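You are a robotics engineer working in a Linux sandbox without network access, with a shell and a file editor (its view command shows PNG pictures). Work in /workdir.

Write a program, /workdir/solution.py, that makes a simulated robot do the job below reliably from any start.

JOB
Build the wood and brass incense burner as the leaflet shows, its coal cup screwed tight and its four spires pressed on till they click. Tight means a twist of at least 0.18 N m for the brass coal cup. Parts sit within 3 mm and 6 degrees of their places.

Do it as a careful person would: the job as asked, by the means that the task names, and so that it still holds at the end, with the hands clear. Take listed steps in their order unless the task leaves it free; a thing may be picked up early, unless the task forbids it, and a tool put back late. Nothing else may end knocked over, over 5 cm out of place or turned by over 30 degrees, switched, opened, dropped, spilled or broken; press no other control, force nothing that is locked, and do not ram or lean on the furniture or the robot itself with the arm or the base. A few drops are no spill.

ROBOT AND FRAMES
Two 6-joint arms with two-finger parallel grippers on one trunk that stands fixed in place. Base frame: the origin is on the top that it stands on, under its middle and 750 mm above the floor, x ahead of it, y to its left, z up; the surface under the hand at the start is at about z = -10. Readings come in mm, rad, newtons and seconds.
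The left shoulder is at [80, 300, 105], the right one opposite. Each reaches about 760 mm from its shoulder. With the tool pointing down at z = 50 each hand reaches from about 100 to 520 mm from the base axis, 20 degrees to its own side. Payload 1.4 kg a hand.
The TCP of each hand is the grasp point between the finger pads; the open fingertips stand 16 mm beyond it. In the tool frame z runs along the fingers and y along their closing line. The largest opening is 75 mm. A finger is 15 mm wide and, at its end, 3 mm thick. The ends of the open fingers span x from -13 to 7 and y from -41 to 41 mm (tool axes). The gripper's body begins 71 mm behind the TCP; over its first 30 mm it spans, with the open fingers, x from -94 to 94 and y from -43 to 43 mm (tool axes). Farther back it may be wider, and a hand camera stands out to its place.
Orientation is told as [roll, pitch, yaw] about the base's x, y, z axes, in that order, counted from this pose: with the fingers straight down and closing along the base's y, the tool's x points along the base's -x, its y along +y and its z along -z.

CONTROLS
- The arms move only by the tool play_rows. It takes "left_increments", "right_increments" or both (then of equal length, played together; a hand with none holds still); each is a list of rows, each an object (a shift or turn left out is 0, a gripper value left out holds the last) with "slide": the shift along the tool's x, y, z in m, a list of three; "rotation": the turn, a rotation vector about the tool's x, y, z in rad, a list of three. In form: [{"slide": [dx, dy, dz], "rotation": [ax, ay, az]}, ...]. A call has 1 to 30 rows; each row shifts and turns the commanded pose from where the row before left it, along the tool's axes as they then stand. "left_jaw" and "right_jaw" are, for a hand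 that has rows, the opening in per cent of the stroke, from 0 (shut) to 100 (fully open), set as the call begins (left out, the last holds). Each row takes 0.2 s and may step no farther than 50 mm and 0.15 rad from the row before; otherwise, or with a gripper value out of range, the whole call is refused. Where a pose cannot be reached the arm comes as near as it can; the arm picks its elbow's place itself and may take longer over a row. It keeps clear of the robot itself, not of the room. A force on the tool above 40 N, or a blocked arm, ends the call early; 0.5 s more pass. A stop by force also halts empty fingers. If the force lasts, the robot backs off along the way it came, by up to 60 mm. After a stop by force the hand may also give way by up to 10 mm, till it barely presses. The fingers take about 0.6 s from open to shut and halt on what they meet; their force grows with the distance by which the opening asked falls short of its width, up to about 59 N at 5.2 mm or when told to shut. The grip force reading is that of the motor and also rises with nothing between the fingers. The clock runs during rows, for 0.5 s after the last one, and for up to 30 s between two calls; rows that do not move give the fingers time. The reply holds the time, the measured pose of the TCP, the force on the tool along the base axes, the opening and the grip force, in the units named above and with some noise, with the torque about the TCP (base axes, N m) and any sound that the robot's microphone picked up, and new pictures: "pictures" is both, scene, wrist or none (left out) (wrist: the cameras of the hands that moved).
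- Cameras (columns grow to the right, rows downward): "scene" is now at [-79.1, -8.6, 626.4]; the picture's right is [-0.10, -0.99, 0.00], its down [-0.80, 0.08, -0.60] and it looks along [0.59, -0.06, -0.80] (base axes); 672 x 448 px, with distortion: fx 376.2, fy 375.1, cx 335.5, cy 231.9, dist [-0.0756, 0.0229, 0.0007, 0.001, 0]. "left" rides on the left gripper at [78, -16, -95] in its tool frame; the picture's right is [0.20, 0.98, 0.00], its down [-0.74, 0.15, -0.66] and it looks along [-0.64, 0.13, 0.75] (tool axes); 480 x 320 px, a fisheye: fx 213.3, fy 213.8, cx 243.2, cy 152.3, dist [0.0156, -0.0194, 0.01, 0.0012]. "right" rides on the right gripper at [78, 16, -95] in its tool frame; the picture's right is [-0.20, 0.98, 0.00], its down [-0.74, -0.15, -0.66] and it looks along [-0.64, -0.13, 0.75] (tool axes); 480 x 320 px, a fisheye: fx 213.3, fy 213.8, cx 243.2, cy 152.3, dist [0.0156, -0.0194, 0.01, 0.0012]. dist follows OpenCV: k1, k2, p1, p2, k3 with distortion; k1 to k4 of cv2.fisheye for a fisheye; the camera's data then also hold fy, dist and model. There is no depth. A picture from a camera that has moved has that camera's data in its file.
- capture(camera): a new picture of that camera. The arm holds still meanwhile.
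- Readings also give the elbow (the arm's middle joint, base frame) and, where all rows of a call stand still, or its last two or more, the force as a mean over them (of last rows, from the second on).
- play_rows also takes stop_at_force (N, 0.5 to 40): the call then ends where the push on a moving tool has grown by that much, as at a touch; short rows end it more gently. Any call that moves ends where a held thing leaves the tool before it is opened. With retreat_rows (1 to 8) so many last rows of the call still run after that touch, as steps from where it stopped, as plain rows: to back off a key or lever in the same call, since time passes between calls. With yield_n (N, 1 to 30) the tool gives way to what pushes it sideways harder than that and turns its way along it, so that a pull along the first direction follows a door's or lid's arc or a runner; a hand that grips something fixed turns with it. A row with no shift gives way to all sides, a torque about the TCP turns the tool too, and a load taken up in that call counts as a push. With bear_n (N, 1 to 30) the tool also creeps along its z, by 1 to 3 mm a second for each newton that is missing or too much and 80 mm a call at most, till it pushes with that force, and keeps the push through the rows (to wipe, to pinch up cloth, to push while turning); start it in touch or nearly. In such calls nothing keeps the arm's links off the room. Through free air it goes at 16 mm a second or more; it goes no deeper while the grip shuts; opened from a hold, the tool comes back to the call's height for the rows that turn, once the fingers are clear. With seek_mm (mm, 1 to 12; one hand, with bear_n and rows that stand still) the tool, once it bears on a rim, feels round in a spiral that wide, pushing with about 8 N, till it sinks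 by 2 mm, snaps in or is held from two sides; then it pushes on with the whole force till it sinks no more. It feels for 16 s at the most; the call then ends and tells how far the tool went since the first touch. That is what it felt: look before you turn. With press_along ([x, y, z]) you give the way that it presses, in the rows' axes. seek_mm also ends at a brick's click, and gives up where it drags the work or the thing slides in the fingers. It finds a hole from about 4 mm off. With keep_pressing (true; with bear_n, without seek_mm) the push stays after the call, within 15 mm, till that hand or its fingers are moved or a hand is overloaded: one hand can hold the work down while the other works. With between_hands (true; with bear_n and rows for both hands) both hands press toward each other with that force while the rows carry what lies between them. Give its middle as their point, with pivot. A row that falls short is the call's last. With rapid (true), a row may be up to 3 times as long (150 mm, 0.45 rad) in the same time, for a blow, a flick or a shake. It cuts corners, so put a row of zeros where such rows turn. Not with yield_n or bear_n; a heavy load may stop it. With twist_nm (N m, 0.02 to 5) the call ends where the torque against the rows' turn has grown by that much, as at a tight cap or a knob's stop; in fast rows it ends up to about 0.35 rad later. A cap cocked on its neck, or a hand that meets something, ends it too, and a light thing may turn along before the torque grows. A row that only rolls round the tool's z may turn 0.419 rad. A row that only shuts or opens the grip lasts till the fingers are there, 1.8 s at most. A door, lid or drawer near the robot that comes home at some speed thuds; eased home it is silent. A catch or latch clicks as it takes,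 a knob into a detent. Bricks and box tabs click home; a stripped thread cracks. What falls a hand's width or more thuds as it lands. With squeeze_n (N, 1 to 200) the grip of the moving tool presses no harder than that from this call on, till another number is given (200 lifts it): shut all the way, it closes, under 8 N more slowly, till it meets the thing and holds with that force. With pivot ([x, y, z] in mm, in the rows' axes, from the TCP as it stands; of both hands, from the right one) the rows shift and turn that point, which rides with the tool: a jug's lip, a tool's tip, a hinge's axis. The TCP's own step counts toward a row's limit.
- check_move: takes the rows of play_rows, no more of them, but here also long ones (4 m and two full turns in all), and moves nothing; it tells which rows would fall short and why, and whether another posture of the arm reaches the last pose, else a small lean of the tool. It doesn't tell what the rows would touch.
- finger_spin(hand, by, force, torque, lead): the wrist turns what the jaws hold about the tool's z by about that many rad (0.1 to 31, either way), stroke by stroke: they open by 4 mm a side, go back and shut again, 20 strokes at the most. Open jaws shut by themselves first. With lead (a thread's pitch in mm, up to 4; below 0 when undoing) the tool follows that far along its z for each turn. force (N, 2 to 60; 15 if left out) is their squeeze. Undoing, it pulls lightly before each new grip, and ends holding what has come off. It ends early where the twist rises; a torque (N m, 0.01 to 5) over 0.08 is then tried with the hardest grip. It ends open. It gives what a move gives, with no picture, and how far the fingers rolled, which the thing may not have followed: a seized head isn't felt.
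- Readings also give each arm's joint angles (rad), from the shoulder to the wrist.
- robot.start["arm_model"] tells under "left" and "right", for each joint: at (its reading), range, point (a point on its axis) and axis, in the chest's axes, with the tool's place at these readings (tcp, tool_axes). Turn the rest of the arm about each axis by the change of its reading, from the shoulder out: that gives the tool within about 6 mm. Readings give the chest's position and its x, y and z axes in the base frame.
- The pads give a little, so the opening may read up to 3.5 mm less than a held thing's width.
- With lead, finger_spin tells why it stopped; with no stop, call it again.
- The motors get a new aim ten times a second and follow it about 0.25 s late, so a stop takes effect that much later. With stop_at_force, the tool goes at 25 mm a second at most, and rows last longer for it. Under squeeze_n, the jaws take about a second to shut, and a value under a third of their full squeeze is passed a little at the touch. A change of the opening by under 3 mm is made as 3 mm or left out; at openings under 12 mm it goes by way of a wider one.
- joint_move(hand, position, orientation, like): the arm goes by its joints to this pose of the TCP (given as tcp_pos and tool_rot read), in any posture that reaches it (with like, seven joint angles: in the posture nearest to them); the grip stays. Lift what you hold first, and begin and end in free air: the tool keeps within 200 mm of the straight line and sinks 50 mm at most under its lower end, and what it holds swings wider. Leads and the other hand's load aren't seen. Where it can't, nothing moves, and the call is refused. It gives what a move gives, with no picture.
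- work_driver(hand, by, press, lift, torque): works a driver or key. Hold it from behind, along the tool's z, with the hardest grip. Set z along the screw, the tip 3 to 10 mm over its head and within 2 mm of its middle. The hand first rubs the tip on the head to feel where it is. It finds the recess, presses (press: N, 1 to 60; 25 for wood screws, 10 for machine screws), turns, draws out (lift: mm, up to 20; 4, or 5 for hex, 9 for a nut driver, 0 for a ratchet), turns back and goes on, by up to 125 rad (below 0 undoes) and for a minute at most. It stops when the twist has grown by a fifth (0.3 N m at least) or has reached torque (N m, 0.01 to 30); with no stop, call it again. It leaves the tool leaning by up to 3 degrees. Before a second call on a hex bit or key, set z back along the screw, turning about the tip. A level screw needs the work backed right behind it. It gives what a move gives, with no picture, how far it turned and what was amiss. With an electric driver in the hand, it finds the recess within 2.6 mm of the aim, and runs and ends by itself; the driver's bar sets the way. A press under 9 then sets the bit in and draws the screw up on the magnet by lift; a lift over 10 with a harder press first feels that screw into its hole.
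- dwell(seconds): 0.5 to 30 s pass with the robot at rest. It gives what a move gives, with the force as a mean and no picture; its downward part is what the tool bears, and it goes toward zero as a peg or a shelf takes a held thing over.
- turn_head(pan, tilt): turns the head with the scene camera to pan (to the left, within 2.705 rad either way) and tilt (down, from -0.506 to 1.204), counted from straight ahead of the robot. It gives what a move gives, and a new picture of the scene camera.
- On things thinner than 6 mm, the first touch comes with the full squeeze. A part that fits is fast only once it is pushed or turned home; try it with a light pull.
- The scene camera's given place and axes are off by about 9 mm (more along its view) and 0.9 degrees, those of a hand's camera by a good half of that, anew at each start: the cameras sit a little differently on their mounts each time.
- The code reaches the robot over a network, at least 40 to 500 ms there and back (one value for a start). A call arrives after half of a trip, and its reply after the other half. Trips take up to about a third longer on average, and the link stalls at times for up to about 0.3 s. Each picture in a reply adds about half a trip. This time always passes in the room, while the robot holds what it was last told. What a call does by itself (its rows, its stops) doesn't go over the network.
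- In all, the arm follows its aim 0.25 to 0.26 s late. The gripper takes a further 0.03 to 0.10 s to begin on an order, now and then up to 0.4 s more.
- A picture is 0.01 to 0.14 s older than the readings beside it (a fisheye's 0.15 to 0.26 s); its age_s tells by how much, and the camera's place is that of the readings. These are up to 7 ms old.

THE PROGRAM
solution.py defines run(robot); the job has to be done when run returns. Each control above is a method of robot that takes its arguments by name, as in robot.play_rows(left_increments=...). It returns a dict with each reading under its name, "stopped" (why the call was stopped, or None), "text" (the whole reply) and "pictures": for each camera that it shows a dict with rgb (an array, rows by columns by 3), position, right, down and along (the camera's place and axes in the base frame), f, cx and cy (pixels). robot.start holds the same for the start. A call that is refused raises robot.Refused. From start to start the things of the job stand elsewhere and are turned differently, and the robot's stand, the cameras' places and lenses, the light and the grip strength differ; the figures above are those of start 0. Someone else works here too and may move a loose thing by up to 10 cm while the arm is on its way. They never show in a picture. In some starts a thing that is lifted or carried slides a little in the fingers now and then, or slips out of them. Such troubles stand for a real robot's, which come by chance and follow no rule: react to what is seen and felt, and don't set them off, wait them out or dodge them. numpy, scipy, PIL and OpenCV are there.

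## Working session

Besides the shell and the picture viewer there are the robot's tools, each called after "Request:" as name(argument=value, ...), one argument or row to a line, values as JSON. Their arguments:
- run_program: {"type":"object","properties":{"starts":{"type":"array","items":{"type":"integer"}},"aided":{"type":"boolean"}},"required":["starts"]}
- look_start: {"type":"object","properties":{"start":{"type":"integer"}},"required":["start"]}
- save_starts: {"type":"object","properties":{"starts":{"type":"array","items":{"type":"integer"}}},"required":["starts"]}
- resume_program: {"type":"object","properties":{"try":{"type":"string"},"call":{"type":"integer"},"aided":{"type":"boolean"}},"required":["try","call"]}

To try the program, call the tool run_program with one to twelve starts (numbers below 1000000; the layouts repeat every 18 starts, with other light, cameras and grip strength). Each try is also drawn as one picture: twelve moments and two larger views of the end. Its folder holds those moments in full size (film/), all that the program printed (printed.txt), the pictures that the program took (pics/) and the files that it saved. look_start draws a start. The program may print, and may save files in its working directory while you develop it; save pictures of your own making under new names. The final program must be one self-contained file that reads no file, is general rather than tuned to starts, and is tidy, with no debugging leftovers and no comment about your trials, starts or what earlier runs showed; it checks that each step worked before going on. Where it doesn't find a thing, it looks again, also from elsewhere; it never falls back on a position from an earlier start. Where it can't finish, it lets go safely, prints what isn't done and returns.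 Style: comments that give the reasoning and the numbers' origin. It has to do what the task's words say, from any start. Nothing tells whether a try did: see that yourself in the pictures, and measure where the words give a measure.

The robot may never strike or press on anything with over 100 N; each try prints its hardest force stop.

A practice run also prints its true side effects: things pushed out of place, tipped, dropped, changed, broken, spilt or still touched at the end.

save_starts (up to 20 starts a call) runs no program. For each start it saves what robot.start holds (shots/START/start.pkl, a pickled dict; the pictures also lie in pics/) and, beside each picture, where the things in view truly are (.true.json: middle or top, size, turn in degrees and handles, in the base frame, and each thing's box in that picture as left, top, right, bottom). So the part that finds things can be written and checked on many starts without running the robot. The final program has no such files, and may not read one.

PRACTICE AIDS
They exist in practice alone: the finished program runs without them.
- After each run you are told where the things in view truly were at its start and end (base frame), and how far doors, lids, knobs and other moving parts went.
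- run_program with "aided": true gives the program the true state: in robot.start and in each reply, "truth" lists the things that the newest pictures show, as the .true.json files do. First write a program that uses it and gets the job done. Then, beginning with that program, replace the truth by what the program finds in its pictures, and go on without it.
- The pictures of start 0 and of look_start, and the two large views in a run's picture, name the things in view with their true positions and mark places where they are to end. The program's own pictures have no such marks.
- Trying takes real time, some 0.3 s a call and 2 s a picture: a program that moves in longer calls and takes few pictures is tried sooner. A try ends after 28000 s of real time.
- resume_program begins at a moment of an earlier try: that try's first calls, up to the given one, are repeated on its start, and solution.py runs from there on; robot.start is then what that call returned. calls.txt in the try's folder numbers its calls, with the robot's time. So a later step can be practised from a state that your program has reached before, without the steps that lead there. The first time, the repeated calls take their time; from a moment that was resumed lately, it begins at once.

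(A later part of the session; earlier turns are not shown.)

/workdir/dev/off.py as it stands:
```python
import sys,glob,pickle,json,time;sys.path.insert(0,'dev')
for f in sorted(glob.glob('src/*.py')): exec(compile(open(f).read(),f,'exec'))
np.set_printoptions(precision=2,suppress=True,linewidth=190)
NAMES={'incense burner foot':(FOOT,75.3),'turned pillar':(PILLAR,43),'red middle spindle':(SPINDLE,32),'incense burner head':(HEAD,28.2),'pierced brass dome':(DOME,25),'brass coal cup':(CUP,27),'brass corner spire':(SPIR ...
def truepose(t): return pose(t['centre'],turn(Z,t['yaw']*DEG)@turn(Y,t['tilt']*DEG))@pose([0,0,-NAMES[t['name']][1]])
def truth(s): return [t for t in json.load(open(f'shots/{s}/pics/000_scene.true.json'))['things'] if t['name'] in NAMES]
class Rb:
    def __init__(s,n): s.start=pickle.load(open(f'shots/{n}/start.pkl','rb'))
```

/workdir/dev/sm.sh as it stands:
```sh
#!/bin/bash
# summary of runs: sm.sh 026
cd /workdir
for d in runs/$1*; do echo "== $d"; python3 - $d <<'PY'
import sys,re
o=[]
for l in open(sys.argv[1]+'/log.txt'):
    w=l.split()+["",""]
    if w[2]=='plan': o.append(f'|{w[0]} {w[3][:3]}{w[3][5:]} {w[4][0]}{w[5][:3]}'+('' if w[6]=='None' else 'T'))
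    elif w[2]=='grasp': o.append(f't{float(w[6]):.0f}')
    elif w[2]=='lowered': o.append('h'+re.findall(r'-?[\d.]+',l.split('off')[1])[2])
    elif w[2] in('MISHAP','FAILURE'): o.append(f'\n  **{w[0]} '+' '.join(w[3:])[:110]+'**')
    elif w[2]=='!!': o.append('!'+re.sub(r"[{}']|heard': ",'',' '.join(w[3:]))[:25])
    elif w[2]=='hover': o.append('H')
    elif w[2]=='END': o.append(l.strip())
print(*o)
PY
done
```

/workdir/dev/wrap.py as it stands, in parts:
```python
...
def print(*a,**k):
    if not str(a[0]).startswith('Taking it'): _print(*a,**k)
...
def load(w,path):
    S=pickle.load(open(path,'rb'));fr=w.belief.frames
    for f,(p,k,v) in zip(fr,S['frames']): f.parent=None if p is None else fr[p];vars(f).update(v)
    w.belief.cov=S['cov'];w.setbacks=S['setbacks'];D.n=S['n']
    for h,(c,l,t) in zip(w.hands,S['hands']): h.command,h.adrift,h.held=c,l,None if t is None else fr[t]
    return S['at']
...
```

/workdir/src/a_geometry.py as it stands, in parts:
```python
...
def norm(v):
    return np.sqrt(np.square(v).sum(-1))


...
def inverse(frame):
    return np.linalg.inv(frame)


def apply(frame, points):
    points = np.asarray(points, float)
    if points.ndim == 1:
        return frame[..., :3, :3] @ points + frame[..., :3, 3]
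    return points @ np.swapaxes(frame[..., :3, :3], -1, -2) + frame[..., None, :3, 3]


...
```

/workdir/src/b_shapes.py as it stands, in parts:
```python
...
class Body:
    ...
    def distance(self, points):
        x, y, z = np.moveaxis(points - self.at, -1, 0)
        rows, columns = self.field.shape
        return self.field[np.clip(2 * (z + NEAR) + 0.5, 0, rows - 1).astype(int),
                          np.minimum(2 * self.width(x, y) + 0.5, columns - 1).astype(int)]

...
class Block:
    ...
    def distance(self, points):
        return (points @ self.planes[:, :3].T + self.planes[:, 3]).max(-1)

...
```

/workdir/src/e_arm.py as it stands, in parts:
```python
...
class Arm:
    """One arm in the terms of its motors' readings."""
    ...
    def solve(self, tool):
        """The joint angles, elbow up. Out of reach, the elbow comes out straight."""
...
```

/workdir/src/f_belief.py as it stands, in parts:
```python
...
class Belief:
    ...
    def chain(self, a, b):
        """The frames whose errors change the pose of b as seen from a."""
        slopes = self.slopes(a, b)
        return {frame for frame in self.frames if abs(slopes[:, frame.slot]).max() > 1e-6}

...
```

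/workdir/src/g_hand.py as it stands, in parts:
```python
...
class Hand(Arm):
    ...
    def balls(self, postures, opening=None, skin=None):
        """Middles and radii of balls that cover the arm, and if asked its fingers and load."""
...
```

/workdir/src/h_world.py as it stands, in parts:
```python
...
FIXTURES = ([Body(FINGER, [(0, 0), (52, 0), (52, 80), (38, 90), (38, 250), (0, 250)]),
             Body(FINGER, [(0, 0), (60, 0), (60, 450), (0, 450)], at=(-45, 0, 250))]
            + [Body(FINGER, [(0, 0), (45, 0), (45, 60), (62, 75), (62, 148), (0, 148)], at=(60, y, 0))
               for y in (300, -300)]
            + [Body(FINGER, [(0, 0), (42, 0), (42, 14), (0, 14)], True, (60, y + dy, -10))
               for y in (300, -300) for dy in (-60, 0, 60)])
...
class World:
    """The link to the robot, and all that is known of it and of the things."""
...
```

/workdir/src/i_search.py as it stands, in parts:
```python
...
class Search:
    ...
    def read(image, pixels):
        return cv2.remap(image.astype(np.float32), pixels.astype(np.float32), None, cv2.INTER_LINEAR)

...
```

```bash
cd /workdir && dev/sm.sh 028_start41; dev/sm.sh 028_start42; dev/sm.sh 028_start47; dev/sm.sh 028_start43; dev/sm.sh 028_start50; cat dev/wrap.py
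```

```text
== runs/028_start41
|11 spi l0.4 t30 h0.5 |55 pil2 r0.3 t32 h-0.1 |93 pil3 l0.1 t32 h-0.3 |134 pil1 l0.2 t32 h0.2 |172 pil0 r0.1 t32 h0.3 |209 hea r0.3 
  **212 the head is not where it was  ** |215 hea r0.7 t28 h0.4 |251 cup l1.4 t38 h4.2 !stopped: stopped in row 1 
  **438 the left arm stopped: stopped in row 14 (left hand): the force on the tool passed its limit at 40 N (the readi** t38 |463 spi0 l2.1 !left hand out of reach, a 
  **468 joint_move was refused: it found no way there; nothing moved  ** !left hand out of reach, a 
  **470 the left arm stopped: row 2 (row 2: the arm would meet the robot's body; short by 6.0 mm and 0.0 rad)  ** !left hand out of reach, a 
  **472 the left arm stopped: row 4 (row 4: the arm would meet the robot's body; short by 7.0 mm and 0.0 rad)  ** |472 spi0 l2.4 
  **473 joint_move was refused: it found no way there; nothing moved  ** !left hand out of reach, a 
  **475 the left arm stopped: row 2 (row 2: the arm would meet the robot's body; short by 7.0 mm and 0.0 rad)  ** !left hand out of reach, a 
  **477 the left arm stopped: row 3 (row 3: the arm would meet the robot's body; short by 6.0 mm and 0.0 rad)  ** |477 spi0 l2.6 !left hand out of reach, a 
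  **481 the left arm stopped: row 2 (row 2: the arm would meet the robot's body; short by 7.0 mm and 0.0 rad)  ** !left hand out of reach, a 
  **483 the left arm stopped: row 3 (row 3: the arm would meet the robot's body; short by 7.0 mm and 0.0 rad)  ** |483 spi0 l2.8 !left hand out of reach, a 
  **487 the left arm stopped: row 2 (row 2: the arm would meet the robot's body; short by 7.0 mm and 0.0 rad)  ** !left hand out of reach, a 
  **489 the left arm stopped: row 2 (row 2: the arm would meet the robot's body; short by 5.0 mm and 0.0 rad)  ** |489 spi0 l2.5 !left hand out of reach, a 
  **491 joint_move was refused: it found no way there; nothing moved  ** !left hand out of reach, a 
  **493 the left arm stopped: row 2 (row 2: the arm would meet the robot's body; short by 8.0 mm and 0.0 rad)  ** 
  **493 dev cap  ** 496 739s END cpu 52.99
== runs/028_start42
|15 spi l0.6 t40 h-0.2 |59 pil0 r1.1 t32 h0.2 |93 pil1 r1.5 t10 h0.5 |125 pil3 l0.2 t32 h-0.5 |164 pil2 l0.1 t32 h0.4 |194 hea r3.5T t32 h-0.6 |236 hea l0.2 t32 h0. |278 cup r2.4 
  **283 the coal cup is not where it was  ** |289 cup r2.7 t28 h4.6 |475 spi3 l1.4 t90 h0.9 t30 !snap   |536 spi0 l1.9 !left hand out of reach, a 
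  **540 the left arm stopped: row 1 (row 1: the arm would meet the robot's body; short by 8.0 mm and 0.0 rad)  ** |541 spi0 l2.0 !left hand out of reach, a 
  **545 the left arm stopped: row 1 (row 1: the arm would meet the robot's body; short by 7.0 mm and 0.0 rad)  ** |547 spi0 l2.3 
  **548 joint_move was refused: it found no way there; nothing moved  ** !left hand out of reach, a 
  **550 the left arm stopped: row 1 (row 1: the arm would meet the robot's body; short by 6.0 mm and 0.017 rad)  ** |552 spi0 l2.1 !left hand out of reach, a 
  **556 the left arm stopped: row 1 (row 1: the arm would meet the robot's body; short by 8.0 mm and 0.0 rad)  ** |557 spi0 l2.3 !left hand out of reach, a 
  **561 the left arm stopped: row 1 (row 1: the arm would meet the robot's body; short by 8.0 mm and 0.0 rad)  ** |563 spi0 l2.2 !left hand out of reach, a 
  **567 the left arm stopped: row 1 (row 1: the arm would meet the robot's body; short by 8.0 mm and 0.0 rad)  ** |569 spi0 l2.9 
  **570 joint_move was refused: it found no way there; nothing moved  ** !left hand out of reach, a 
  **572 the left arm stopped: row 1 (row 1: the arm would meet the robot's body; short by 8.0 mm and 0.0 rad)  ** |574 spi0 l2.2 !left hand out of reach, a 
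  **578 the left arm stopped: row 1 (row 1: the arm would meet the robot's body; short by 8.0 mm and 0.0 rad)  ** |579 spi0 l2.8 !stopped: "stopped in row  
  **580 the left arm stopped: stopped in row 3 (left hand): the arm was blocked (arm near the robot's body); the comma** |582 spi0 l2.4 !left hand out of reach, a 
  **586 the left arm stopped: row 1 (row 1: the arm would meet the robot's body; short by 8.0 mm and 0.0 rad)  ** |587 spi0 l2.6 !left hand out of reach, a 
  **591 the left arm stopped: row 1 (row 1: the arm would meet the robot's body; short by 8.0 mm and 0.0 rad)  ** 
  **591 dev cap  ** 594 1089s END cpu 72.32
== runs/028_start47
|11 spi r0.0 t30 h1.3 |53 pil1 l0.2 t32 h10.5 h0.2 |97 pil2 l0.7 t32 h9.4 h0.6 |139 pil3 r0.3 t42 h0.2 |170 pil0 l0.0 t32 h9.2 h0.2 |224 hea l0.1 t32 h0.3 |266 cup r0.9 t27 h3.9 |442 spi1 l1.7 t77 h0.9 |484 spi1 r2.8 t30 h0.7 !snap   |526 spi0 l2.0 !left hand out of reach, a !left hand out of reach, a !left hand out of reach, a 
  **532 the left arm stopped: row 1 (row 1: the arm would meet the robot's body; short by 23.0 mm and 0.017 rad)  ** |533 spi0 l2.2 !left hand out of reach, a !left hand out of reach, a !left hand out of reach, a 
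  **536 the left arm stopped: row 1 (row 1: the arm would meet the robot's body; short by 23.0 mm and 0.0 rad)  ** |537 spi0 l2.3 !left hand out of reach, a !left hand out of reach, a !left hand out of reach, a 
  **540 the left arm stopped: row 1 (row 1: the arm would meet the robot's body; short by 21.0 mm and 0.017 rad)  ** |541 spi0 l2.6 !left hand out of reach, a !left hand out of reach, a !left hand out of reach, a 
  **544 the left arm stopped: row 1 (row 1: the arm would meet the robot's body; short by 20.0 mm and 0.017 rad)  ** |545 spi0 l2.9 !left hand out of reach, a !left hand out of reach, a !left hand out of reach, a 
  **548 the left arm stopped: row 1 (row 1: the arm would meet the robot's body; short by 7.0 mm and 0.07 rad)  ** |549 spi0 l2.9 !left hand out of reach, a !left hand out of reach, a !left hand out of reach, a 
  **552 the left arm stopped: row 1 (row 1: the arm would meet the robot's body; short by 17.0 mm and 0.017 rad)  ** |553 spi0 l2.2 !left hand out of reach, a !left hand out of reach, a !left hand out of reach, a 
  **556 the left arm stopped: row 1 (row 1: the arm would meet the robot's body; short by 14.0 mm and 0.122 rad)  ** |557 spi0 l2.9 !left hand out of reach, a !left hand out of reach, a !left hand out of reach, a 
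  **560 the left arm stopped: row 1 (row 1: the arm would meet the robot's body; short by 26.0 mm and 0.017 rad)  ** |561 spi0 l2.8 !left hand out of reach, a !left hand out of reach, a !left hand out of reach, a 
  **564 the left arm stopped: row 1 (row 1: the arm would meet the robot's body; short by 7.0 mm and 0.07 rad)  ** |565 spi0 l2.6 !left hand out of reach, a !left hand out of reach, a !left hand out of reach, a 
  **568 the left arm stopped: row 1 (row 1: the arm would meet the robot's body; short by 19.0 mm and 0.017 rad)  ** |569 spi0 l2.5 !left hand out of reach, a !left hand out of reach, a !left hand out of reach, a 
  **572 the left arm stopped: row 1 (row 1: the arm would meet the robot's body; short by 23.0 mm and 0.0 rad)  ** |573 spi0 l2.9 !left hand out of reach, a !left hand out of reach, a !left hand out of reach, a 
  **576 the left arm stopped: row 1 (row 1: the arm would meet the robot's body; short by 17.0 mm and 0.035 rad)  ** |577 spi0 l3.2 !left hand out of reach, a !left hand out of reach, a !left hand out of reach, a 
  **580 the left arm stopped: row 1 (row 1: the arm would meet the robot's body; short by 27.0 mm and 0.017 rad)  ** |581 spi0 l3.0 !left hand out of reach, a !left hand out of reach, a !left hand out of reach, a 
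  **584 the left arm stopped: row 1 (row 1: the arm would meet the robot's body; short by 22.0 mm and 0.0 rad)  ** 
  **584 dev cap  ** 587 849s END cpu 61.46
== runs/028_start43
H H H H H H H H H H H |82 spi r0.1 t30 h0.4 |121 pil2 r0.4 t32 h0.2 |161 pil1 r0.2 t32 h0.1 |196 pil3 r0.2 t32 h0.1 |225 pil0 r0.1 t32 h0.7 |256 hea r0.5 t32 h0.9 |294 cup r2.1 !right hand out of reach,  
  **297 the right arm stopped: row 4 (row 4: the arm would meet the robot's body; short by 5.0 mm and 0.0 rad)  ** |299 cup r2.4 !right hand out of reach,  
  **304 the right arm stopped: row 3 (row 3: the arm would meet the robot's body; short by 7.0 mm and 0.0 rad)  ** |306 cup r2.4 !right hand out of reach,  
  **311 the right arm stopped: row 3 (row 3: the arm would meet the robot's body; short by 3.0 mm and 0.0 rad)  ** |313 cup r3.1 !right hand out of reach,  
  **318 the right arm stopped: row 1 (row 1: the arm would meet the robot's body; short by 8.0 mm and 0.0 rad)  ** |320 cup r3.0 !right hand out of reach,  
  **323 the right arm stopped: row 4 (row 4: the arm would meet the robot's body; short by 5.0 mm and 0.0 rad)  ** |325 cup r3.1 !right hand out of reach,  
  **330 the right arm stopped: row 1 (row 1: the arm would meet the robot's body; short by 8.0 mm and 0.0 rad)  ** |332 cup r2.8 !right hand out of reach,  
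  **338 the right arm stopped: row 1 (row 1: the arm would meet the robot's body; short by 6.0 mm and 0.0 rad)  ** |340 cup r3.0 !right hand out of reach,  
  **346 the right arm stopped: row 1 (row 1: the arm would meet the robot's body; short by 5.0 mm and 0.0 rad)  ** |348 cup r3.0 !right hand out of reach,  
  **353 the right arm stopped: row 2 (row 2: the arm would meet the robot's body; short by 7.0 mm and 0.0 rad)  ** |355 cup r2.7 t28 h4.1 |525 spi3 l1.2 t90 h6. h8.1 h2.3 
  **633 the spire is not where it was  ** H H H H H H H H H H H H H H 
  **717 the spire cannot be found  ** 720 1302s END cpu 111.72
== runs/028_start50
|11 spi l0.0 t30 h-1.1 |50 pil2 r0.9 t42 h3. |101 pil3 l0.2 t32 h-0.4 |140 pil0 l0.1 t32 h0.1 |174 pil1 r0.1 t32 h-0.5 |217 hea l0.2 t31 h-0.3 |259 cup l1.3 !left hand out of reach, a 
  **266 the left arm stopped: row 1 (row 1: the arm would meet the robot's body; short by 5.0 mm and 0.0 rad)  ** |268 cup l1.4 !left hand out of reach, a 
  **274 the left arm stopped: row 2 (row 2: the arm would meet the robot's body; short by 5.0 mm and 0.0 rad)  ** |276 cup l1.5 !left hand out of reach, a 
  **282 the left arm stopped: row 1 (row 1: the arm would meet the robot's body; short by 3.0 mm and 0.0 rad)  ** |284 cup l1.5 t38 h4.7 |462 spi2 l1.7 t64 h6.3 h1.9 t30 !snap   |527 spi0 l2.0 !stopped: "stopped in row  
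  **528 the left arm stopped: stopped in row 19 (left hand): the arm was blocked (arm near the robot's body); the comm** |529 spi0 l2.1 !left hand out of reach, a !left hand out of reach, a !left hand out of reach, a 
  **532 the left arm stopped: row 1 (row 1: the arm would meet the robot's body; short by 7.0 mm and 0.052 rad)  ** |534 spi0 l2.8 !left hand out of reach, a !left hand out of reach, a !left hand out of reach, a 
  **537 the left arm stopped: row 1 (row 1: the arm would meet the robot's body; short by 14.0 mm and 0.017 rad)  ** |538 spi1 l2.7 t64 h1.2 |577 spi1 r3.1 
  **586 the spire is not where it was  ** H H H H H H H H H H H H H H 
  **668 the spire cannot be found  ** 671 1199s END cpu 96.41
# ---------------- development wrapper
import pickle,traceback,os,sys,time
np.set_printoptions(precision=1,suppress=True,linewidth=250)
NAMES={'incense burner foot':(FOOT,75.3),'turned pillar':(PILLAR,43),'red middle spindle':(SPINDLE,32),'incense burner head':(HEAD,28.2),'pierced brass dome':(DOME,25),'brass coal cup':(CUP,27),'brass corner spire':(SPIRE,16.5),'pillar holder':(HOLDER,10),'leaflet':(LEAFLET,132.5),'tin of brass polish':(TIN,14)}
def truepose(t): return pose(t['centre'],turn(Z,t['yaw']*DEG)@turn(Y,t['tilt']*DEG))@pose([0,0,-NAMES[t['name']][1]])
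class D: n=0;t=0;pic=None;np_=0;job=None;im=None;line='';depth=0;rec=[]
def flush():
    if D.im is not None:
        os.makedirs('ov',exist_ok=True);im=np.ascontiguousarray(D.im[::-1,::-1]) if D.fish else D.im
        cv2.imwrite(f'ov_{D.np_:03d}.jpg',im,[1,88]);D.im=None
    if D.line: print(D.line,file=open('log.txt','a'));D.line=''
def say(*a):
    flush();print(f'{D.n} {D.t:.0f}s',*[' '.join(str(round(x,2) if isinstance(x,float) else x).split()) for x in a],file=open('log.txt','a'))
D.T={};D.mis=0
def watch(T):
    T=T['things'] if isinstance(T,dict) else T;o=[]
    for t in T:
        if t['name'] not in NAMES: continue
        c=np.array(t['centre']);L=D.T.setdefault(t['name'],[]);k=NAMES[t['name']][0]
        if D.job and any(h.held and h.held.kind is k and norm(h.held.middle-c)<30 for h in D.job.hands): continue
        sq=k in(FOOT,HEAD,HOLDER,LEAFLET)
        if not any(norm(c-u['centre'])<3 and abs(t['tilt']-u['tilt'])<3 and(not sq or abs(t['yaw']-u['yaw'])<4) for u in(L if k in(PILLAR,SPIRE) else L[-1:])):
            if L and D.n>16: o.append(f"{k.name.split()[-1][:4]}({c[0]:.0f},{c[1]:.0f},{c[2]:.0f} y{t['yaw']:.0f} t{t['tilt']})")
            L.append(t)
    if o: say('TRUE',*o)
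class Spy:
    def __init__(s,robot): s.r=robot;s.start=robot.start;s.Refused=robot.Refused;D.rec.append(('start',{},robot.start))
    def __getattr__(s,name):
        def f(**kw):
            r=getattr(s.r,name)(**kw);D.n+=1;D.t=r.get('time_s',D.t);D.rec.append((name,kw,r))
            odd={k:r[k] for k in r if r[k] is not None and('reach' in k or 'sound' in k or k=='stopped' or k not in s.start and 'mean' not in k and 'allow' not in k and k not in('taken','truth','stops so far'))}
            if odd: say('  !!',odd)
            if r.get('truth'): watch(r['truth'])
            for cam,p in r.get('pictures',{}).items():
                flush();D.np_+=1;D.fish=cam!='scene';D.line=f'{D.n} {D.t:.0f}s   pic{D.np_} {cam[0]}:'
                D.im=cv2.resize((255*(p['rgb'][...,::-1]/255.)**.7).astype(np.uint8),None,fx=2,fy=2,interpolation=cv2.INTER_CUBIC)
            return r
        return f
def hook(cls,name,before=None,after=None):
    if not hasattr(cls,name): return
    old=getattr(cls,name)
    def new(*a,**k):
        c=before(*a,**k) if before else None
        r=old(*a,**k)
        if after: after(c,r,*a,**k)
        return r
    setattr(cls,name,new)
def nm(t): return t.kind.name.split()[-1][:5]+(str(D.job.all(t.kind).index(t)) if t.kind in(PILLAR,SPIRE) else '')
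def a_see(c,r,w,view,cam,th,*a,**k):
    F=cam.sees(th);o=Outline(view,[(th.kind.shape,F)]+w.scene(cam,[th]));q=o.quality(F) if o.plain.sum() else 0
    D.fits[-1].update(result=r,end=F);m=th.kind.body.middle;d=apply(F,m)-apply(c[0],m);al=d@unit(apply(F,m))
    if r is not None: D.line+=f" {nm(th)}{'+' if r else '?' if r is None else '-'}{q*100:.0f}"+(f"({np.sqrt(max(0,d@d-al*al)):.1f},{al:.1f})" if r else '')
    if D.im is not None:
        for p in o.project(F)[0]:
            x,y=np.round(p*2+.5).astype(int);D.im[y,x]=(0,255,0) if r else (255,0,255)
D.fits=[]
def b_see(w,view,cam,th,*a,**k):
    sh={id(k.shape):i for i,k in enumerate(KINDS)};sh.update({id(fingers(h.opening)):float(h.opening) for h in w.hands})
    D.fits.append(dict(pic=D.np_,n=D.n,kind=KINDS.index(th.kind),held=any(h.held is th for h in w.hands),start=cam.sees(th),spread=w.belief.spread(cam,th),slack=w.belief.slopes(cam,th)@w.belief.slack(w.belief.chain(cam,th)-view.confirmed)@w.belief.slopes(cam,th).T,table=th.parent is w.table,fitted=th.fitted,
        scene=[(sh.get(id(s)) if id(s) in sh else (s.bodies[0].middles,s.bodies[0].radii),f) for s,f in w.scene(cam,[th])]))
    D.loos=False;return cam.sees(th),
hook(World,'see',b_see,a_see)
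hook(Frame,'loosen',lambda *a:setattr(D,'loos',True))
def stat(h,seat=None):
    p=h.push();s=f'push {p[:3]} tz {p[5]:.0f} {h.load[5]:.0f} F {-h.load[:3]} w {h.opening}'
    if seat is not None: m=motion(seat,h.held.pose if h.held else h.tool.pose@inverse(D.hold));s=f'off {m[:3]} {m[3:]/DEG} '+s
    return s
D.seat=None;D.hold=pose()
hook(Hand,'nudge',None,lambda c,r,h,*a,**k:D.seat is not None and say('    n',stat(h,D.seat)))
hook(Hand,'exert',None,lambda c,r,h,*a,**k:D.seat is not None and say('    x',a[2:],stat(h,D.seat)))
hook(Hand,'reach',lambda *a,**k:D.n,lambda c,r,h,tool,point=(0,0,8),*a,**k:say('   reach',D.n-c,apply(tool,point)-apply(h.tool.pose,point),'push',h.push()[:3]))
def sd(w,a,b): return np.sqrt(w.belief.spread(a,b).diagonal())/np.r_[1,1,1,DEG,DEG,DEG]
def b_lower(w,h,goal,seat,*a,**k): D.seat=goal.base.pose@seat;say('  lower',stat(h,D.seat),'sd',sd(w,goal.base,h.held))
hook(Job,'lower',b_lower,lambda c,r,w,h,*a,**k:say('  lowered',r,stat(h,D.seat)))
hook(Job,'let_go',lambda *a,**k:setattr(D,'seat',None))
D.scr=False
hook(Job,'screw',lambda *a:(setattr(D,'seat',None),setattr(D,'scr',True)))
hook(Job,'let_go',lambda *a:setattr(D,'scr',False))
hook(Hand,'exert',None,lambda c,r,h,t,p,f:D.scr and print(f'{f:.0f}:{h.load[5]:.0f},{-h.push()[5]:.0f}',end=' ' if f else '\n',file=open('screw.txt','a')))
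hook(Job,'press',lambda w,h,t,s:(setattr(D,'seat',t.pose),setattr(D,'hold',s)))
hook(Job,'grasp',None,lambda c,r,w,h,t,*a,**k:say('  grasp',h.name,nm(t),'tilt',180-lean(t.local)/DEG,stat(h)))
hook(Job,'sits',None,lambda c,r,w,t,b,s,*a,**k:t.parent is b and say('  sits',nm(t),r,(inverse(s)@b.sees(t))[:3,3],float(lean(b.sees(t))/DEG)))
hook(Job,'advance',lambda w,k:(say('ADVANCE',k.name),save(w)))
hook(Job,'disengage',lambda w:(setattr(D,'seat',None),say('DISENGAGE'),save(w,'dis')))
hook(Job,'place',lambda w,h,g:say('  place',h.name,nm(h.held),'table' if g.base is w.table else ''))
hook(Search,'adopt',None,lambda c,r,s,t,f:say('  adopt',nm(t),apply(f,t.kind.body.middle),int(lean(f)/DEG),t.known))
hook(Survey,'hover',lambda w,p,t:say('  hover',p))
_plan=plan
def plan(w,t,g):
    t0=time.time();r=_plan(w,t,g);say('  plan',nm(r.thing),r.hand and r.hand.name,float(r.cost),None if r.goal in(g,None) else r.goal.seats[0,:3,3],time.time()-t0);return r
_mi=Mishap.__init__
def _m(s,*a):
    _mi(s,*a);say('MISHAP',*a);D.mis+=1
    if D.mis==14: raise Failure('dev cap')
_print=print
def print(*a,**k):
    if not str(a[0]).startswith('Taking it'): _print(*a,**k)
Mishap.__init__=_m
KINDS=[k for k,_ in NAMES.values()]
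def save(w,at=None):
    fr=w.belief.frames;ix=lambda f:None if f is None else fr.index(f)
    S=dict(at=at,cov=w.belief.cov,frames=[(ix(f.parent),KINDS.index(f.kind) if isinstance(f,Thing) else None,{k:v for k,v in vars(f).items() if k not in('belief','parent','kind','arm')}) for f in fr],
      setbacks=w.setbacks,hands=[(h.command,h.adrift,ix(h.held)) for h in w.hands],n=D.n)
    pickle.dump(S,open(f'ck_{D.n}.pkl','wb'))
def load(w,path):
    S=pickle.load(open(path,'rb'));fr=w.belief.frames
    for f,(p,k,v) in zip(fr,S['frames']): f.parent=None if p is None else fr[p];vars(f).update(v)
    w.belief.cov=S['cov'];w.setbacks=S['setbacks'];D.n=S['n']
    for h,(c,l,t) in zip(w.hands,S['hands']): h.command,h.adrift,h.held=c,l,None if t is None else fr[t]
    return S['at']
def run(robot):
    now=robot.start;CK='/workdir/runs/CK';t0=time.process_time()
    if now['time_s']>0: robot.start=pickle.load(open(os.path.dirname(CK)+'/start.pkl','rb'))
    pickle.dump(robot.start,open('start.pkl','wb'))
    w=D.job=Job(Spy(robot));w.reply=now
    try:
        for h in w.hands: h.hear(now)
        if now['time_s']>0:
            w.take_stock=lambda:None
            if load(w,CK)=='dis':
                with contextlib.suppress(Mishap): w.disengage()
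        try: w.build();print('BUILT')
        except Failure as e: print('FAILURE',e);say('FAILURE',e)
        w.withdraw()
    except Exception as e:
        say(traceback.format_exc());print(traceback.format_exc()[-500:])
    say('END cpu',time.process_time()-t0);pickle.dump(D.rec,open('rec.pkl','wb'));pickle.dump(D.fits,open('fits.pkl','wb'))
    for h in w.hands: say(h.name,h.linkage.errors/DEG,motion(pose(h.base),h.linkage.parent.local)[:3],h.tool.local[:3,3])
```

```bash
cd /workdir && cat dev/rc.py dev/cm.py; sed -n 1,30p dev/fitlib.py; cat > dev/sc1.py <<'E'
import sys,glob,pickle,re
exec(open('dev/fitlib.py').read())
np.set_printoptions(precision=2,suppress=True,linewidth=200)
for d in sorted(glob.glob('runs/028*')):
    rec=pickle.load(open(d+'/rec.pkl','rb'));last=None
    for n,(name,kw,r) in enumerate(rec):
        t=[str(r[k]) for k in r if ('out of reach' in k or k=='stopped') and r[k] and 'body' in str(r[k])]
        if t:
            side='left' if 'left_increments' in kw else 'right'
            class L: reply=r
            a=Arm(L,side,1 if side=='left' else -1);q=a.solve(a.read)
            if last is None or norm(q-last)>0.15:
                ch=a.chain(q);print(d[-2:],n,side[0],q,'tcp',a.read[:3,3].round(),'wrist',ch[3][:3,3].round(),ch[4][:3,3].round(),'elbow',ch[2][:3,3].round())
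            last=q
E
python3 dev/sc1.py
```

```text
import sys,glob,pickle,numpy as np
R=pickle.load(open(glob.glob(f'runs/{sys.argv[1]}*')[0]+'/rec.pkl','rb'))
for n in range(int(sys.argv[2]),int(sys.argv[3])+1):
    c,k,r=R[n]
    if c=='capture': print(n,c,k);continue
    h=k.get('hand') or ('left' if 'left_increments' in k else 'right');rows=k.get(h+'_increments',[])
    print(n,r['time_s'],c[:5],h[0],len(rows),np.round(1e3*np.sum([x['slide'] for x in rows],0),1),{a:b for a,b in k.items() if 'incr' not in a and a not in('like','position','orientation')},r[h+'_tcp_pos'],'F',r[h+'_wrist_force'],'T',r[h+'_wrist_torque'],'w',r[h+'_grip_width'],r[h+'_grasp_force'],r.get('heard') or '',*([r[h+'_joint angles']] if len(sys.argv)>4 else []))
exec(open('dev/off.py').read());import re
w=World(Rb(4));o=pickle.load(open(glob.glob('runs/016*')[0]+'/cm.pkl','rb'))
o.append(('right',np.array([ 0.29,-0.56,2.44,1.04,-0.44,0.35]),'body short by 0 mm'))
rows=[]
for n,q,t in o:
    if 'at its end' in t and 'body' not in t: continue
    h=w.hands[n=='right'];m,r=h.balls(q,75);b=len(h.cover)
    G=np.array([f.distance(m)-r for f in FIXTURES]);G[:,:9]=99
    own=(norm(m[:4]-m[b-1])-r[:4]-16).min();i,j=np.unravel_index(G.argmin(),G.shape)
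    cam=m[b-1]-h.base;loc=apply(inverse(h.chain(q)[1]),m[b-1]);l0=apply(inverse(h.chain(q)[0]),m[b-1])
    rows.append((min(own,G.min()),'body' in t,-1 if own<G.min() else i,j-b))
    if 'body' in t: print(n[0],q,'own',round(own),'fix',round(G.min()),i,j-b,'cam',l0.round(),loc.round(),re.search(r'short by (\S+)',t)[1])
R=np.array(rows,float)
for k in np.unique(R[:,2]): s=R[(R[:,2]==k)&(R[:,1]==0)];print(k,len(s),np.sort(s[:,0])[:25].round())
exec(open('dev/off.py').read())
KINDS=[k for k,_ in NAMES.values()]
class Run:
    def __init__(s,run):
        s.d=glob.glob(f'runs/{run}*')[0];s.rec=pickle.load(open(s.d+'/rec.pkl','rb'));s.fits=pickle.load(open(s.d+'/fits.pkl','rb'))
        s.pics=[None]+[p for n,k,r in s.rec[1:] for p in r.get('pictures',{}).values()];s.v={}
    def view(s,n):
        if n not in s.v: s.v={n:View(s.pics[n])}
        return s.v[n]
    def inputs(s,f):
        k=KINDS[f['kind']]
        scene=[(k.shape,f['start'])]+[(KINDS[a].shape if isinstance(a,int) else fingers(a) if isinstance(a,float) else Shape([Balls(*a)]),b) for a,b in f['scene']]
        m=k.body.middle;noise=variances(0.15,0.25);noise[:3,:3]+=np.outer(*[0.003*(inverse(f['start'])[:3,3]-m)]*2)
        return s.view(f['pic']),scene,f['spread']+restated(noise,pose(m))
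U=np.r_[1,1,1,DEG,DEG,DEG]
def draw(view,scene,frame,box=None,S=3,label=''):
    im=cv2.resize((255*np.clip(view.colour[...,::-1],0,1)**.6).astype(np.uint8),None,fx=S,fy=S,interpolation=cv2.INTER_CUBIC)
    o=Outline(view,[(scene[0][0],frame)]+scene[1:]);p=o.project(frame)[0]
    q=o.quality(frame) if len(p) else 0
    if len(p):
      met=(abs(o.misses(frame))<1)&(o.strength>.25*o.trust)
      for (x,y),m,t in zip(p*S+(S-1)/2,met,o.trust): cv2.circle(im,(int(round(x)),int(round(y))),1 if t>.7 else 0,(0,255,0) if m else (255,0,255),-1)
    if box is None: box=np.r_[np.maximum(p.min(0)-12,0),p.max(0)+12].astype(int) if len(p) else [0,0,50,50]
    im=im[box[1]*S:box[3]*S,box[0]*S:box[2]*S]
    im=np.ascontiguousarray(im[::-1,::-1] if view.fisheye else im);cv2.putText(im,f'{label} {q:.2f}',(2,12),0,.45,(255,255,0));return im
def sheet(ims,W=1500,name='v/a.png'):
    rows=[[]]
    for im in ims:
        if sum(i.shape[1]+2 for i in rows[-1])+im.shape[1]>W and rows[-1]: rows.append([])
        rows[-1].append(im[:,:W])
41 467 l [ 1.37 -0.5   2.61  1.07 -0.44  1.56] tcp [195. 403.  58.] wrist [ 87. 432. 263.] [ 87. 430. 189.] elbow [ 39. 196. 337.]
42 540 l [-1.31 -0.    2.13  1.08 -0.22  1.  ] tcp [47. 68. 65.] wrist [126.  49. 291.] [125.  54. 217.] elbow [ 65. 281. 369.]
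42 550 l [-1.18  0.15  2.05  1.12 -0.38  0.85] tcp [60. 58. 61.] wrist [172.  29. 268.] [166.  42. 195.] elbow [ 83. 244. 366.]
42 556 l [-1.31 -0.01  2.14  1.08 -0.22  1.01] tcp [46. 70. 65.] wrist [126.  52. 291.] [125.  56. 217.] elbow [ 64. 283. 369.]
42 561 l [-1.19  0.16  2.06  1.16 -0.37  0.84] tcp [56. 67. 62.] wrist [170.  29. 266.] [163.  44. 194.] elbow [ 83. 244. 366.]
42 578 l [-1.31 -0.01  2.14  1.08 -0.23  1.01] tcp [46. 70. 65.] wrist [127.  53. 291.] [126.  57. 217.] elbow [ 64. 284. 369.]
43 297 r [ 1.32 -0.57  2.44  1.29 -0.46 -1.64] tcp [ 125. -185.   70.] wrist [  92. -175.  313.] [  91. -176.  239.] elbow [  30. -419.  327.]
43 330 r [ 1.29 -0.47  2.41  1.36 -0.44 -1.91] tcp [ 127. -186.   67.] wrist [ 101. -154.  309.] [  98. -166.  235.] elbow [  33. -395.  341.]
43 338 r [ 0.61 -0.49  2.43  1.31  0.52  1.71] tcp [ 138. -191.   66.] wrist [ 180. -217.  305.] [ 173. -221.  231.] elbow [ -25. -360.  338.]
43 346 r [ 1.27 -0.47  2.42  1.32 -0.45 -1.88] tcp [ 131. -185.   63.] wrist [ 104. -157.  304.] [ 101. -166.  231.] elbow [  31. -395.  340.]
47 530 l [-1.53 -0.5   2.5   1.14  0.17 -1.81] tcp [138. 149.  60.] wrist [ 66. 158. 290.] [ 66. 158. 216.] elbow [ 55. 406. 337.]
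50 266 l [-1.36  0.5   1.52  0.52 -0.3  -0.42] tcp [ 131. -191.   66.] wrist [141. -84. 285.] [ 149. -125.  224.] elbow [ 90. 157. 337.]
50 528 l [-1.26 -0.4   2.32  1.18 -0.03 -0.77] tcp [130. 170.  78.] wrist [112. 140. 320.] [113. 137. 247.] elbow [ 35. 378. 348.]
```

```bash
cd /workdir && cat dev/off.py; cat > dev/sc1.py <<'E'
import sys,glob,pickle,re
exec(open('dev/fitlib.py').read())
np.set_printoptions(precision=2,suppress=True,linewidth=200)
w=World(Rb(4))
for d in sorted(glob.glob('runs/028*')):
    rec=pickle.load(open(d+'/rec.pkl','rb'));last=None
    for n,(name,kw,r) in enumerate(rec):
        t=[str(r[k]) for k in r if ('out of reach' in k or k=='stopped') and r[k] and 'body' in str(r[k])]
        if t:
            side='left' if 'left_increments' in kw else 'right'
            class L: reply=r
            a=Arm(L,side,1 if side=='left' else -1);q=a.solve(a.read)
            if last is None or norm(q-last)>0.15:
                h=w.hands[side=='right'];m,rr=h.balls(q,a.opening);b=len(h.cover)
                G=np.array([f.distance(m)-rr for f in FIXTURES]);G[:,:9]=999
                own=(norm(m[:4]-m[b-1])-rr[:4]-16).min();i,j=np.unravel_index(G.argmin(),G.shape)
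                print(d[-2:],n,side[0],q,'own',round(own),'fix',round(G.min()),i,j-b,m[j].round(),'cam',m[b-1].round(),apply(inverse(h.chain(q)[0]),m[b-1]).round(), a.opening)
            last=q
o=pickle.load(open(glob.glob('runs/016*')[0]+'/cm.pkl','rb'));print(len(o));print([t for n,q,t in o if 'body' in t][:2], [t for n,q,t in o if 'body' not in t][:1])
E
python3 dev/sc1.py; python3 dev/cm.py; grep -l check_move dev/*.py
```

```text
import sys,glob,pickle,json,time;sys.path.insert(0,'dev')
for f in sorted(glob.glob('src/*.py')): exec(compile(open(f).read(),f,'exec'))
np.set_printoptions(precision=2,suppress=True,linewidth=190)
NAMES={'incense burner foot':(FOOT,75.3),'turned pillar':(PILLAR,43),'red middle spindle':(SPINDLE,32),'incense burner head':(HEAD,28.2),'pierced brass dome':(DOME,25),'brass coal cup':(CUP,27),'brass corner spire':(SPIRE,16.5),'pillar holder':(HOLDER,10),'leaflet':(LEAFLET,132.5),'tin of brass polish':(TIN,14)}
def truepose(t): return pose(t['centre'],turn(Z,t['yaw']*DEG)@turn(Y,t['tilt']*DEG))@pose([0,0,-NAMES[t['name']][1]])
def truth(s): return [t for t in json.load(open(f'shots/{s}/pics/000_scene.true.json'))['things'] if t['name'] in NAMES]
class Rb:
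    def __init__(s,n): s.start=pickle.load(open(f'shots/{n}/start.pkl','rb'))
41 467 l [ 1.37 -0.5   2.61  1.07 -0.44  1.56] own 175 fix 11 2 58 [104. 372.  86.] cam [227. 414. 176.] [ 145. -141.   71.] 73.1
42 540 l [-1.31 -0.    2.13  1.08 -0.22  1.  ] own 161 fix 10 0 41 [44. 50. 83.] cam [ -9.  78. 174.] [ 197. -123.   69.] 26.9
42 550 l [-1.18  0.15  2.05  1.12 -0.38  0.85] own 147 fix 6 0 -1 [ 27.  64. 179.] cam [ 27.  64. 179.] [ 205. -120.   74.] 26.2
42 556 l [-1.31 -0.01  2.14  1.08 -0.22  1.01] own 161 fix 11 0 41 [44. 52. 82.] cam [ -9.  78. 174.] [ 197. -124.   69.] 26.2
42 561 l [-1.19  0.16  2.06  1.16 -0.37  0.84] own 143 fix 9 0 -1 [ 24.  69. 180.] cam [ 24.  69. 180.] [ 200. -120.   75.] 26.2
42 578 l [-1.31 -0.01  2.14  1.08 -0.23  1.01] own 161 fix 11 0 41 [44. 52. 83.] cam [ -8.  78. 175.] [ 196. -124.   70.] 26.4
43 297 r [ 1.32 -0.57  2.44  1.29 -0.46 -1.64] own 168 fix 5 3 65 [  89. -227.  125.] cam [  24. -137.  122.] [149.  75.  17.] 74.4
43 330 r [ 1.29 -0.47  2.41  1.36 -0.44 -1.91] own 183 fix 9 3 63 [ 110. -235.  140.] cam [  42. -112.  118.] [176.  69.  13.] 74.4
43 338 r [ 0.61 -0.49  2.43  1.31  0.52  1.71] own 149 fix 9 3 61 [ 119. -243.  121.] cam [ 205. -285.  110.] [127. -71.   5.] 74.4
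43 346 r [ 1.27 -0.47  2.42  1.32 -0.45 -1.88] own 186 fix 11 3 64 [  99. -225.  126.] cam [  45. -112.  113.] [175.  69.   8.] 74.4
47 530 l [-1.53 -0.5   2.5   1.14  0.17 -1.81] own 181 fix 17 2 62 [ 77. 212. 109.] cam [199. 148. 166.] [158. 132.  61.] 74.8
50 266 l [-1.36  0.5   1.52  0.52 -0.3  -0.42] own 262 fix 39 3 -15 [ 100. -192.  179.] cam [153. -73.  92.] [384.  14. -13.] 75.1
50 528 l [-1.26 -0.4   2.32  1.18 -0.03 -0.77] own 77 fix 22 2 -1 [152. 250. 169.] cam [152. 250. 169.] [76. 72. 64.] 74.7
500
["left hand would fall short: row 1 (row 1: the arm would meet the robot's body; short by 100.0 mm and 0.262 rad; no clear posture reaches the last pose from here)", "left hand would fall short: row 1 (row 1: the arm would meet the robot's body; short by 153.0 mm and 0.297 rad; no clear posture reaches the last pose from here)"] ['every row is in reach']
l [ 0.78 -0.19  2.64  1.11  0.42 -0.92] own 83 fix -12 2 65 cam [ 52. 110.  48.] [ 41. 110.  41.] 100.0
l [-1.35 -0.58  2.75  0.97 -0.28  1.56] own 176 fix 2 2 -10 cam [ 126. -137.   22.] [ 101. -137.  -39.] 153.0
l [ 1.67  0.16  2.26  1.34 -0.16  0.67] own 80 fix 21 2 26 cam [122. -97.  59.] [ 91. -97.  74.] 43.0
l [-1.53 -0.5   2.73  0.27 -0.36  0.13] own 162 fix 0 0 -15 cam [108. -53. -46.] [ 55. -53. -83.] 228.0
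l [-0.41 -0.64  2.9   0.16 -0.6   0.15] own 161 fix 13 4 -1 cam [ 77. -68. -62.] [  8. -68. -84.] 34.0
l [-1.38 -0.65  2.48  1.3  -0.23  1.74] own 182 fix -12 2 58 cam [ 148. -131.   87.] [ 155. -131.   -8.] 89.0
l [-1.62  0.01  2.44  1.43  0.48  1.44] own 127 fix -15 2 36 cam [ 94. -76. -29.] [ 74. -76. -29.] 44.0
l [-1.37 -0.41  2.36  0.9  -0.6   1.51] own 201 fix -18 0 18 cam [ 190. -142.  147.] [ 215. -142.   67.] 4.0
l [-0.38 -0.63  2.74  0.49 -0.16 -0.02] own 138 fix -2 2 -1 cam [ 75. -24. -47.] [ 17. -24. -70.] 40.0
r [-0.11 -0.58  2.69  1.08 -0.02  1.72] own 166 fix -15 3 58 cam [ 112. -123.    4.] [  79. -123.  -47.] 30.0
r [-0.81 -0.55  2.52  1.25 -0.01 -1.24] own 134 fix -15 3 65 cam [ 94. 118.  40.] [ 84. 118.  -4.] 27.0
r [ 1.31 -0.42  2.57  1.02  0.4  -0.36] own 68 fix 2 3 -1 cam [40. 80. 44.] [36. 80. 32.] 148.0
r [ 0.48 -0.77  2.84  0.74  0.57 -0.89] own 117 fix 2 3 -18 cam [ 45. 125.  31.] [ 40. 125.   5.] 26.0
r [ 0.36 -0.7   2.83  0.48  0.57  0.43] own 149 fix -4 3 -1 cam [ 67.   7. -69.] [ -9.   7. -83.] 89.0
r [-0.78  0.05  2.39  1.35  0.33 -0.28] own 31 fix -4 3 41 cam [73. 68. 83.] [49. 68. 86.] 8.0
r [ 1.89 -0.78  2.56  1.21 -0.22  1.14] own 101 fix -10 3 60 cam [  42. -117.   67.] [  63. -117.   32.] 70.0
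r [ 1.7  -0.72  2.51  0.53  0.26  0.02] own 137 fix 6 0 3 cam [117.  30.  20.] [ 86.  30. -49.] 154.0
r [ 1.53  0.42  1.81  0.81 -0.04  1.16] own 227 fix -6 0 58 cam [ 312. -108.   -7.] [ 270. -108.  113.] 15.0
r [ 1.49  0.38  1.75  0.68  0.05 -1.02] own 261 fix 4 0 -1 cam [355. 114.  19.] [304. 114. 141.] 92.0
r [-1.65  0.41  2.08  1.44 -0.09 -0.12] own 22 fix 30 7 0 cam [134.  22.  64.] [ 79.  22. 105.] 65.0
r [ 1.81 -0.66  2.77  0.61 -0.09  0.63] own 130 fix 1 3 -1 cam [ 60. -65. -36.] [ 10. -65. -53.] 95.0
r [-1.48 -0.81  2.79  0.93 -0.49  0.75] own 80 fix -4 3 -4 cam [  4. -96.  16.] [  0. -96.  23.] 197.0
r [ 0.86 -0.41  2.82  0.13  0.79  0.03] own 163 fix 11 9 -1 cam [ 89.  58. -65.] [ 37.  58. -87.] 149.0
r [ 0.29 -0.56  2.44  1.04 -0.44  0.35] own 56 fix -10 3 -1 cam [ 43. -55.  57.] [ 50. -55.  36.] 0
-1.0 5 [ 4.  8. 36. 39. 41.]
0.0 20 [ 4.  4. 10. 13. 16. 20. 21. 22. 23. 26. 29. 30. 34. 38. 40. 41. 42. 44. 47. 52.]
1.0 333 [ 5. 19. 30. 37. 44. 46. 46. 46. 46. 46. 46. 46. 46. 46. 46. 46. 46. 46. 46. 46. 46. 46. 46. 46. 46.]
2.0 79 [ 1.  2.  8.  9. 11. 13. 14. 15. 15. 16. 17. 19. 30. 38. 43. 44. 44. 44. 46. 46. 46. 46. 46. 46. 46.]
3.0 19 [-1.  2.  7. 11. 14. 23. 25. 26. 28. 29. 29. 32. 36. 42. 42. 43. 45. 45. 47.]
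4.0 0 []
6.0 1 [46.]
7.0 1 [25.]
9.0 0 []
dev/m2.py
```

```bash
cd /workdir && cat dev/m2.py; grep -n "FINGER_SECTIONS" -A4 src/b_shapes.py | head -30; python3 - <<'E'
import pickle,glob,re,collections
o=pickle.load(open(glob.glob('runs/016*')[0]+'/cm.pkl','rb'))
print(collections.Counter(re.sub(r'-?[\d.]+','#',t) for n,q,t in o).most_common())
E
python3 - <<'E'
exec(open('dev/off.py').read())
for s in range(18):
    o=[]
    for t in truth(s):
        c=np.array(t['centre'])
        if min(norm(c[:2]-[60,300]),norm(c[:2]-[60,-300]),norm(c[:2]))<215: o.append(f"{t['name'].split()[-1]}({c[0]:.0f},{c[1]:.0f} y{t['yaw']:.0f} t{t['tilt']:.0f})")
    print(s,*o)
E
```

```text
def main(w):
    for h in w.hands: w.park(h)
    rng=np.random.default_rng(0);out=[]
    for h in w.hands:
        h.move(h.sweep([np.array([0,0,1.5,1.0,0,0])]));h.anchor()
        n=0
        while n<250:
            q=rng.uniform([-1.9,-1,1.2,-.6,-.8,-1.8],[1.9,.8,3.0,1.45,.8,1.8]);T=h.chain(q)[-1]
            if not(5<T[2,3]<260 and lean(T)>105*DEG and abs(h.solve(T)-q).max()<.01): continue
            c=w.clearance(h,q,40)
            if not -5<c<45: continue
            m,r=h.balls(q,40)
            if (m[:,2]+5-r)[:len(h.cover)].min()<c+1 or T[2,3]+5<c+10 and rng.random()<.7: continue
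            s=motion(h.command,T);n+=1
            r=w.robot.r.check_move(**{h.name+'_increments':[{'slide':(s[:3]/1e3).tolist(),'rotation':s[3:].tolist()}]})
            out.append((h.name,q,r['text']))
        w.park(h)
    pickle.dump(out,open('cm.pkl','wb'));print(list(r))
170:FINGER_SECTIONS = [(16, -5.6, 5.3, 0.15, 2.75), (3.9, -16.6, 5.3, 0.15, 5.0),
171-                   (-11, -30.5, 5.3, 1.0, 7.65), (-42, -58.5, 5.6, 2.9, 20.4),
172-                   (-66, -80, 6, 3, 26)]
173-
174-
--
181:                for z, rear, front, inner, outer in FINGER_SECTIONS]
182-        blocks += [Block(FINGER, cuts[i], cuts[i + 1], i == 0) for i in range(pieces)]
183-    return Shape(blocks)
184-
185-
[('every row is in reach', 457), ('left hand would fall short: row # (row #: joint # at its end (# is at the shoulder); short by # mm and # rad; another posture of the arm reaches the last pose)', 11), ("right hand would fall short: row # (row #: the arm would meet the robot's body; short by # mm and # rad; no clear posture reaches the last pose from here; it does with the tool turned by [#, #, #] rad about the base axes)", 8), ('right hand would fall short: row # (row #: joint # at its end (# is at the shoulder); short by # mm and # rad; another posture of the arm reaches the last pose)', 7), ("left hand would fall short: row # (row #: the arm would meet the robot's body; short by # mm and # rad; no clear posture reaches the last pose from here)", 4), ("left hand would fall short: row # (row #: the arm would meet the robot's body; short by # mm and # rad; no clear posture reaches the last pose from here; it does with the tool turned by [#, #, #] rad about the base axes)", 4), ("right hand would fall short: row # (row #: the arm would meet the robot's body; short by # mm and # rad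; another posture of the arm reaches the last pose)", 4), ("right hand would fall short: row # (row #: the arm would meet the robot's body; short by # mm and # rad; no clear posture reaches the last pose from here)", 2), ("left hand would fall short: row # (row #: the arm would meet the robot's body; short by # mm and # rad; another posture of the arm reaches the last pose)", 1), ('left hand would fall short: row # (row #: the arm would meet the other arm; short by # mm and # rad; no clear posture reaches the last pose from here)', 1), ('right hand would fall short: row # (row #: joint # at its end (# is at the shoulder); short by # mm and # rad; no clear posture reaches the last pose from here; it does with the tool turned by [#, #, #] rad about the base axes)', 1)]
0
1 spindle(104,71 y111 t0)
2 head(224,-169 y-140 t0) spire(117,171 y-45 t90) spire(183,179 y-96 t90) spire(208,49 y38 t90)
3 spire(166,-53 y111 t90) spire(261,263 y152 t90) spire(199,52 y-92 t90)
4 head(249,-399 y-147 t0) spire(158,38 y113 t90)
5 pillar(176,188 y-66 t0) pillar(197,140 y-66 t0) pillar(128,166 y-66 t0) pillar(149,119 y-66 t0) spindle(201,333 y23 t0) cup(131,-207 y21 t0) holder(162,153 y-66 t0)
6 foot(202,-214 y9 t0) spire(52,80 y-15 t90)
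7 dome(148,-433 y-51 t0) spire(160,-59 y-82 t90) spire(171,95 y-79 t90)
8 pillar(194,145 y-90 t0) pillar(142,145 y-90 t0) pillar(142,93 y-90 t0) head(262,-363 y-102 t0) cup(141,-205 y91 t0) spire(208,253 y-78 t90) holder(168,119 y-90 t0)
9 pillar(117,88 y-40 t0) pillar(157,55 y-40 t0) pillar(84,48 y-40 t0) pillar(124,15 y-40 t0) spindle(176,314 y-116 t0) spire(199,-17 y-164 t90) holder(121,51 y-40 t0)
10 pillar(224,412 y-87 t0) head(174,49 y141 t0) spire(265,256 y-171 t90)
11 spire(133,163 y171 t90) spire(191,4 y-21 t90)
12 spire(198,217 y6 t90) spire(221,273 y111 t90)
13 spindle(206,294 y-27 t0) head(249,-355 y78 t0) spire(244,192 y0 t90) spire(135,-26 y89 t90)
14 pillar(250,219 y-97 t0) pillar(198,226 y-97 t0) pillar(192,174 y-97 t0) dome(191,12 y-178 t0) cup(125,-199 y-115 t0) spire(111,181 y-123 t90) holder(221,197 y-97 t0)
15 pillar(128,131 y-64 t0) pillar(151,84 y-64 t0) pillar(82,108 y-64 t0) pillar(104,61 y-64 t0) spindle(155,-13 y-138 t0) cup(194,-160 y91 t0) spire(161,219 y136 t90) spire(214,306 y131 t90) holder(116,96 y-64 t0)
16 foot(212,-26 y105 t0)
17 pillar(186,97 y-83 t0) pillar(193,46 y-83 t0) dome(107,-117 y35 t0) spire(151,-41 y79 t90)
```

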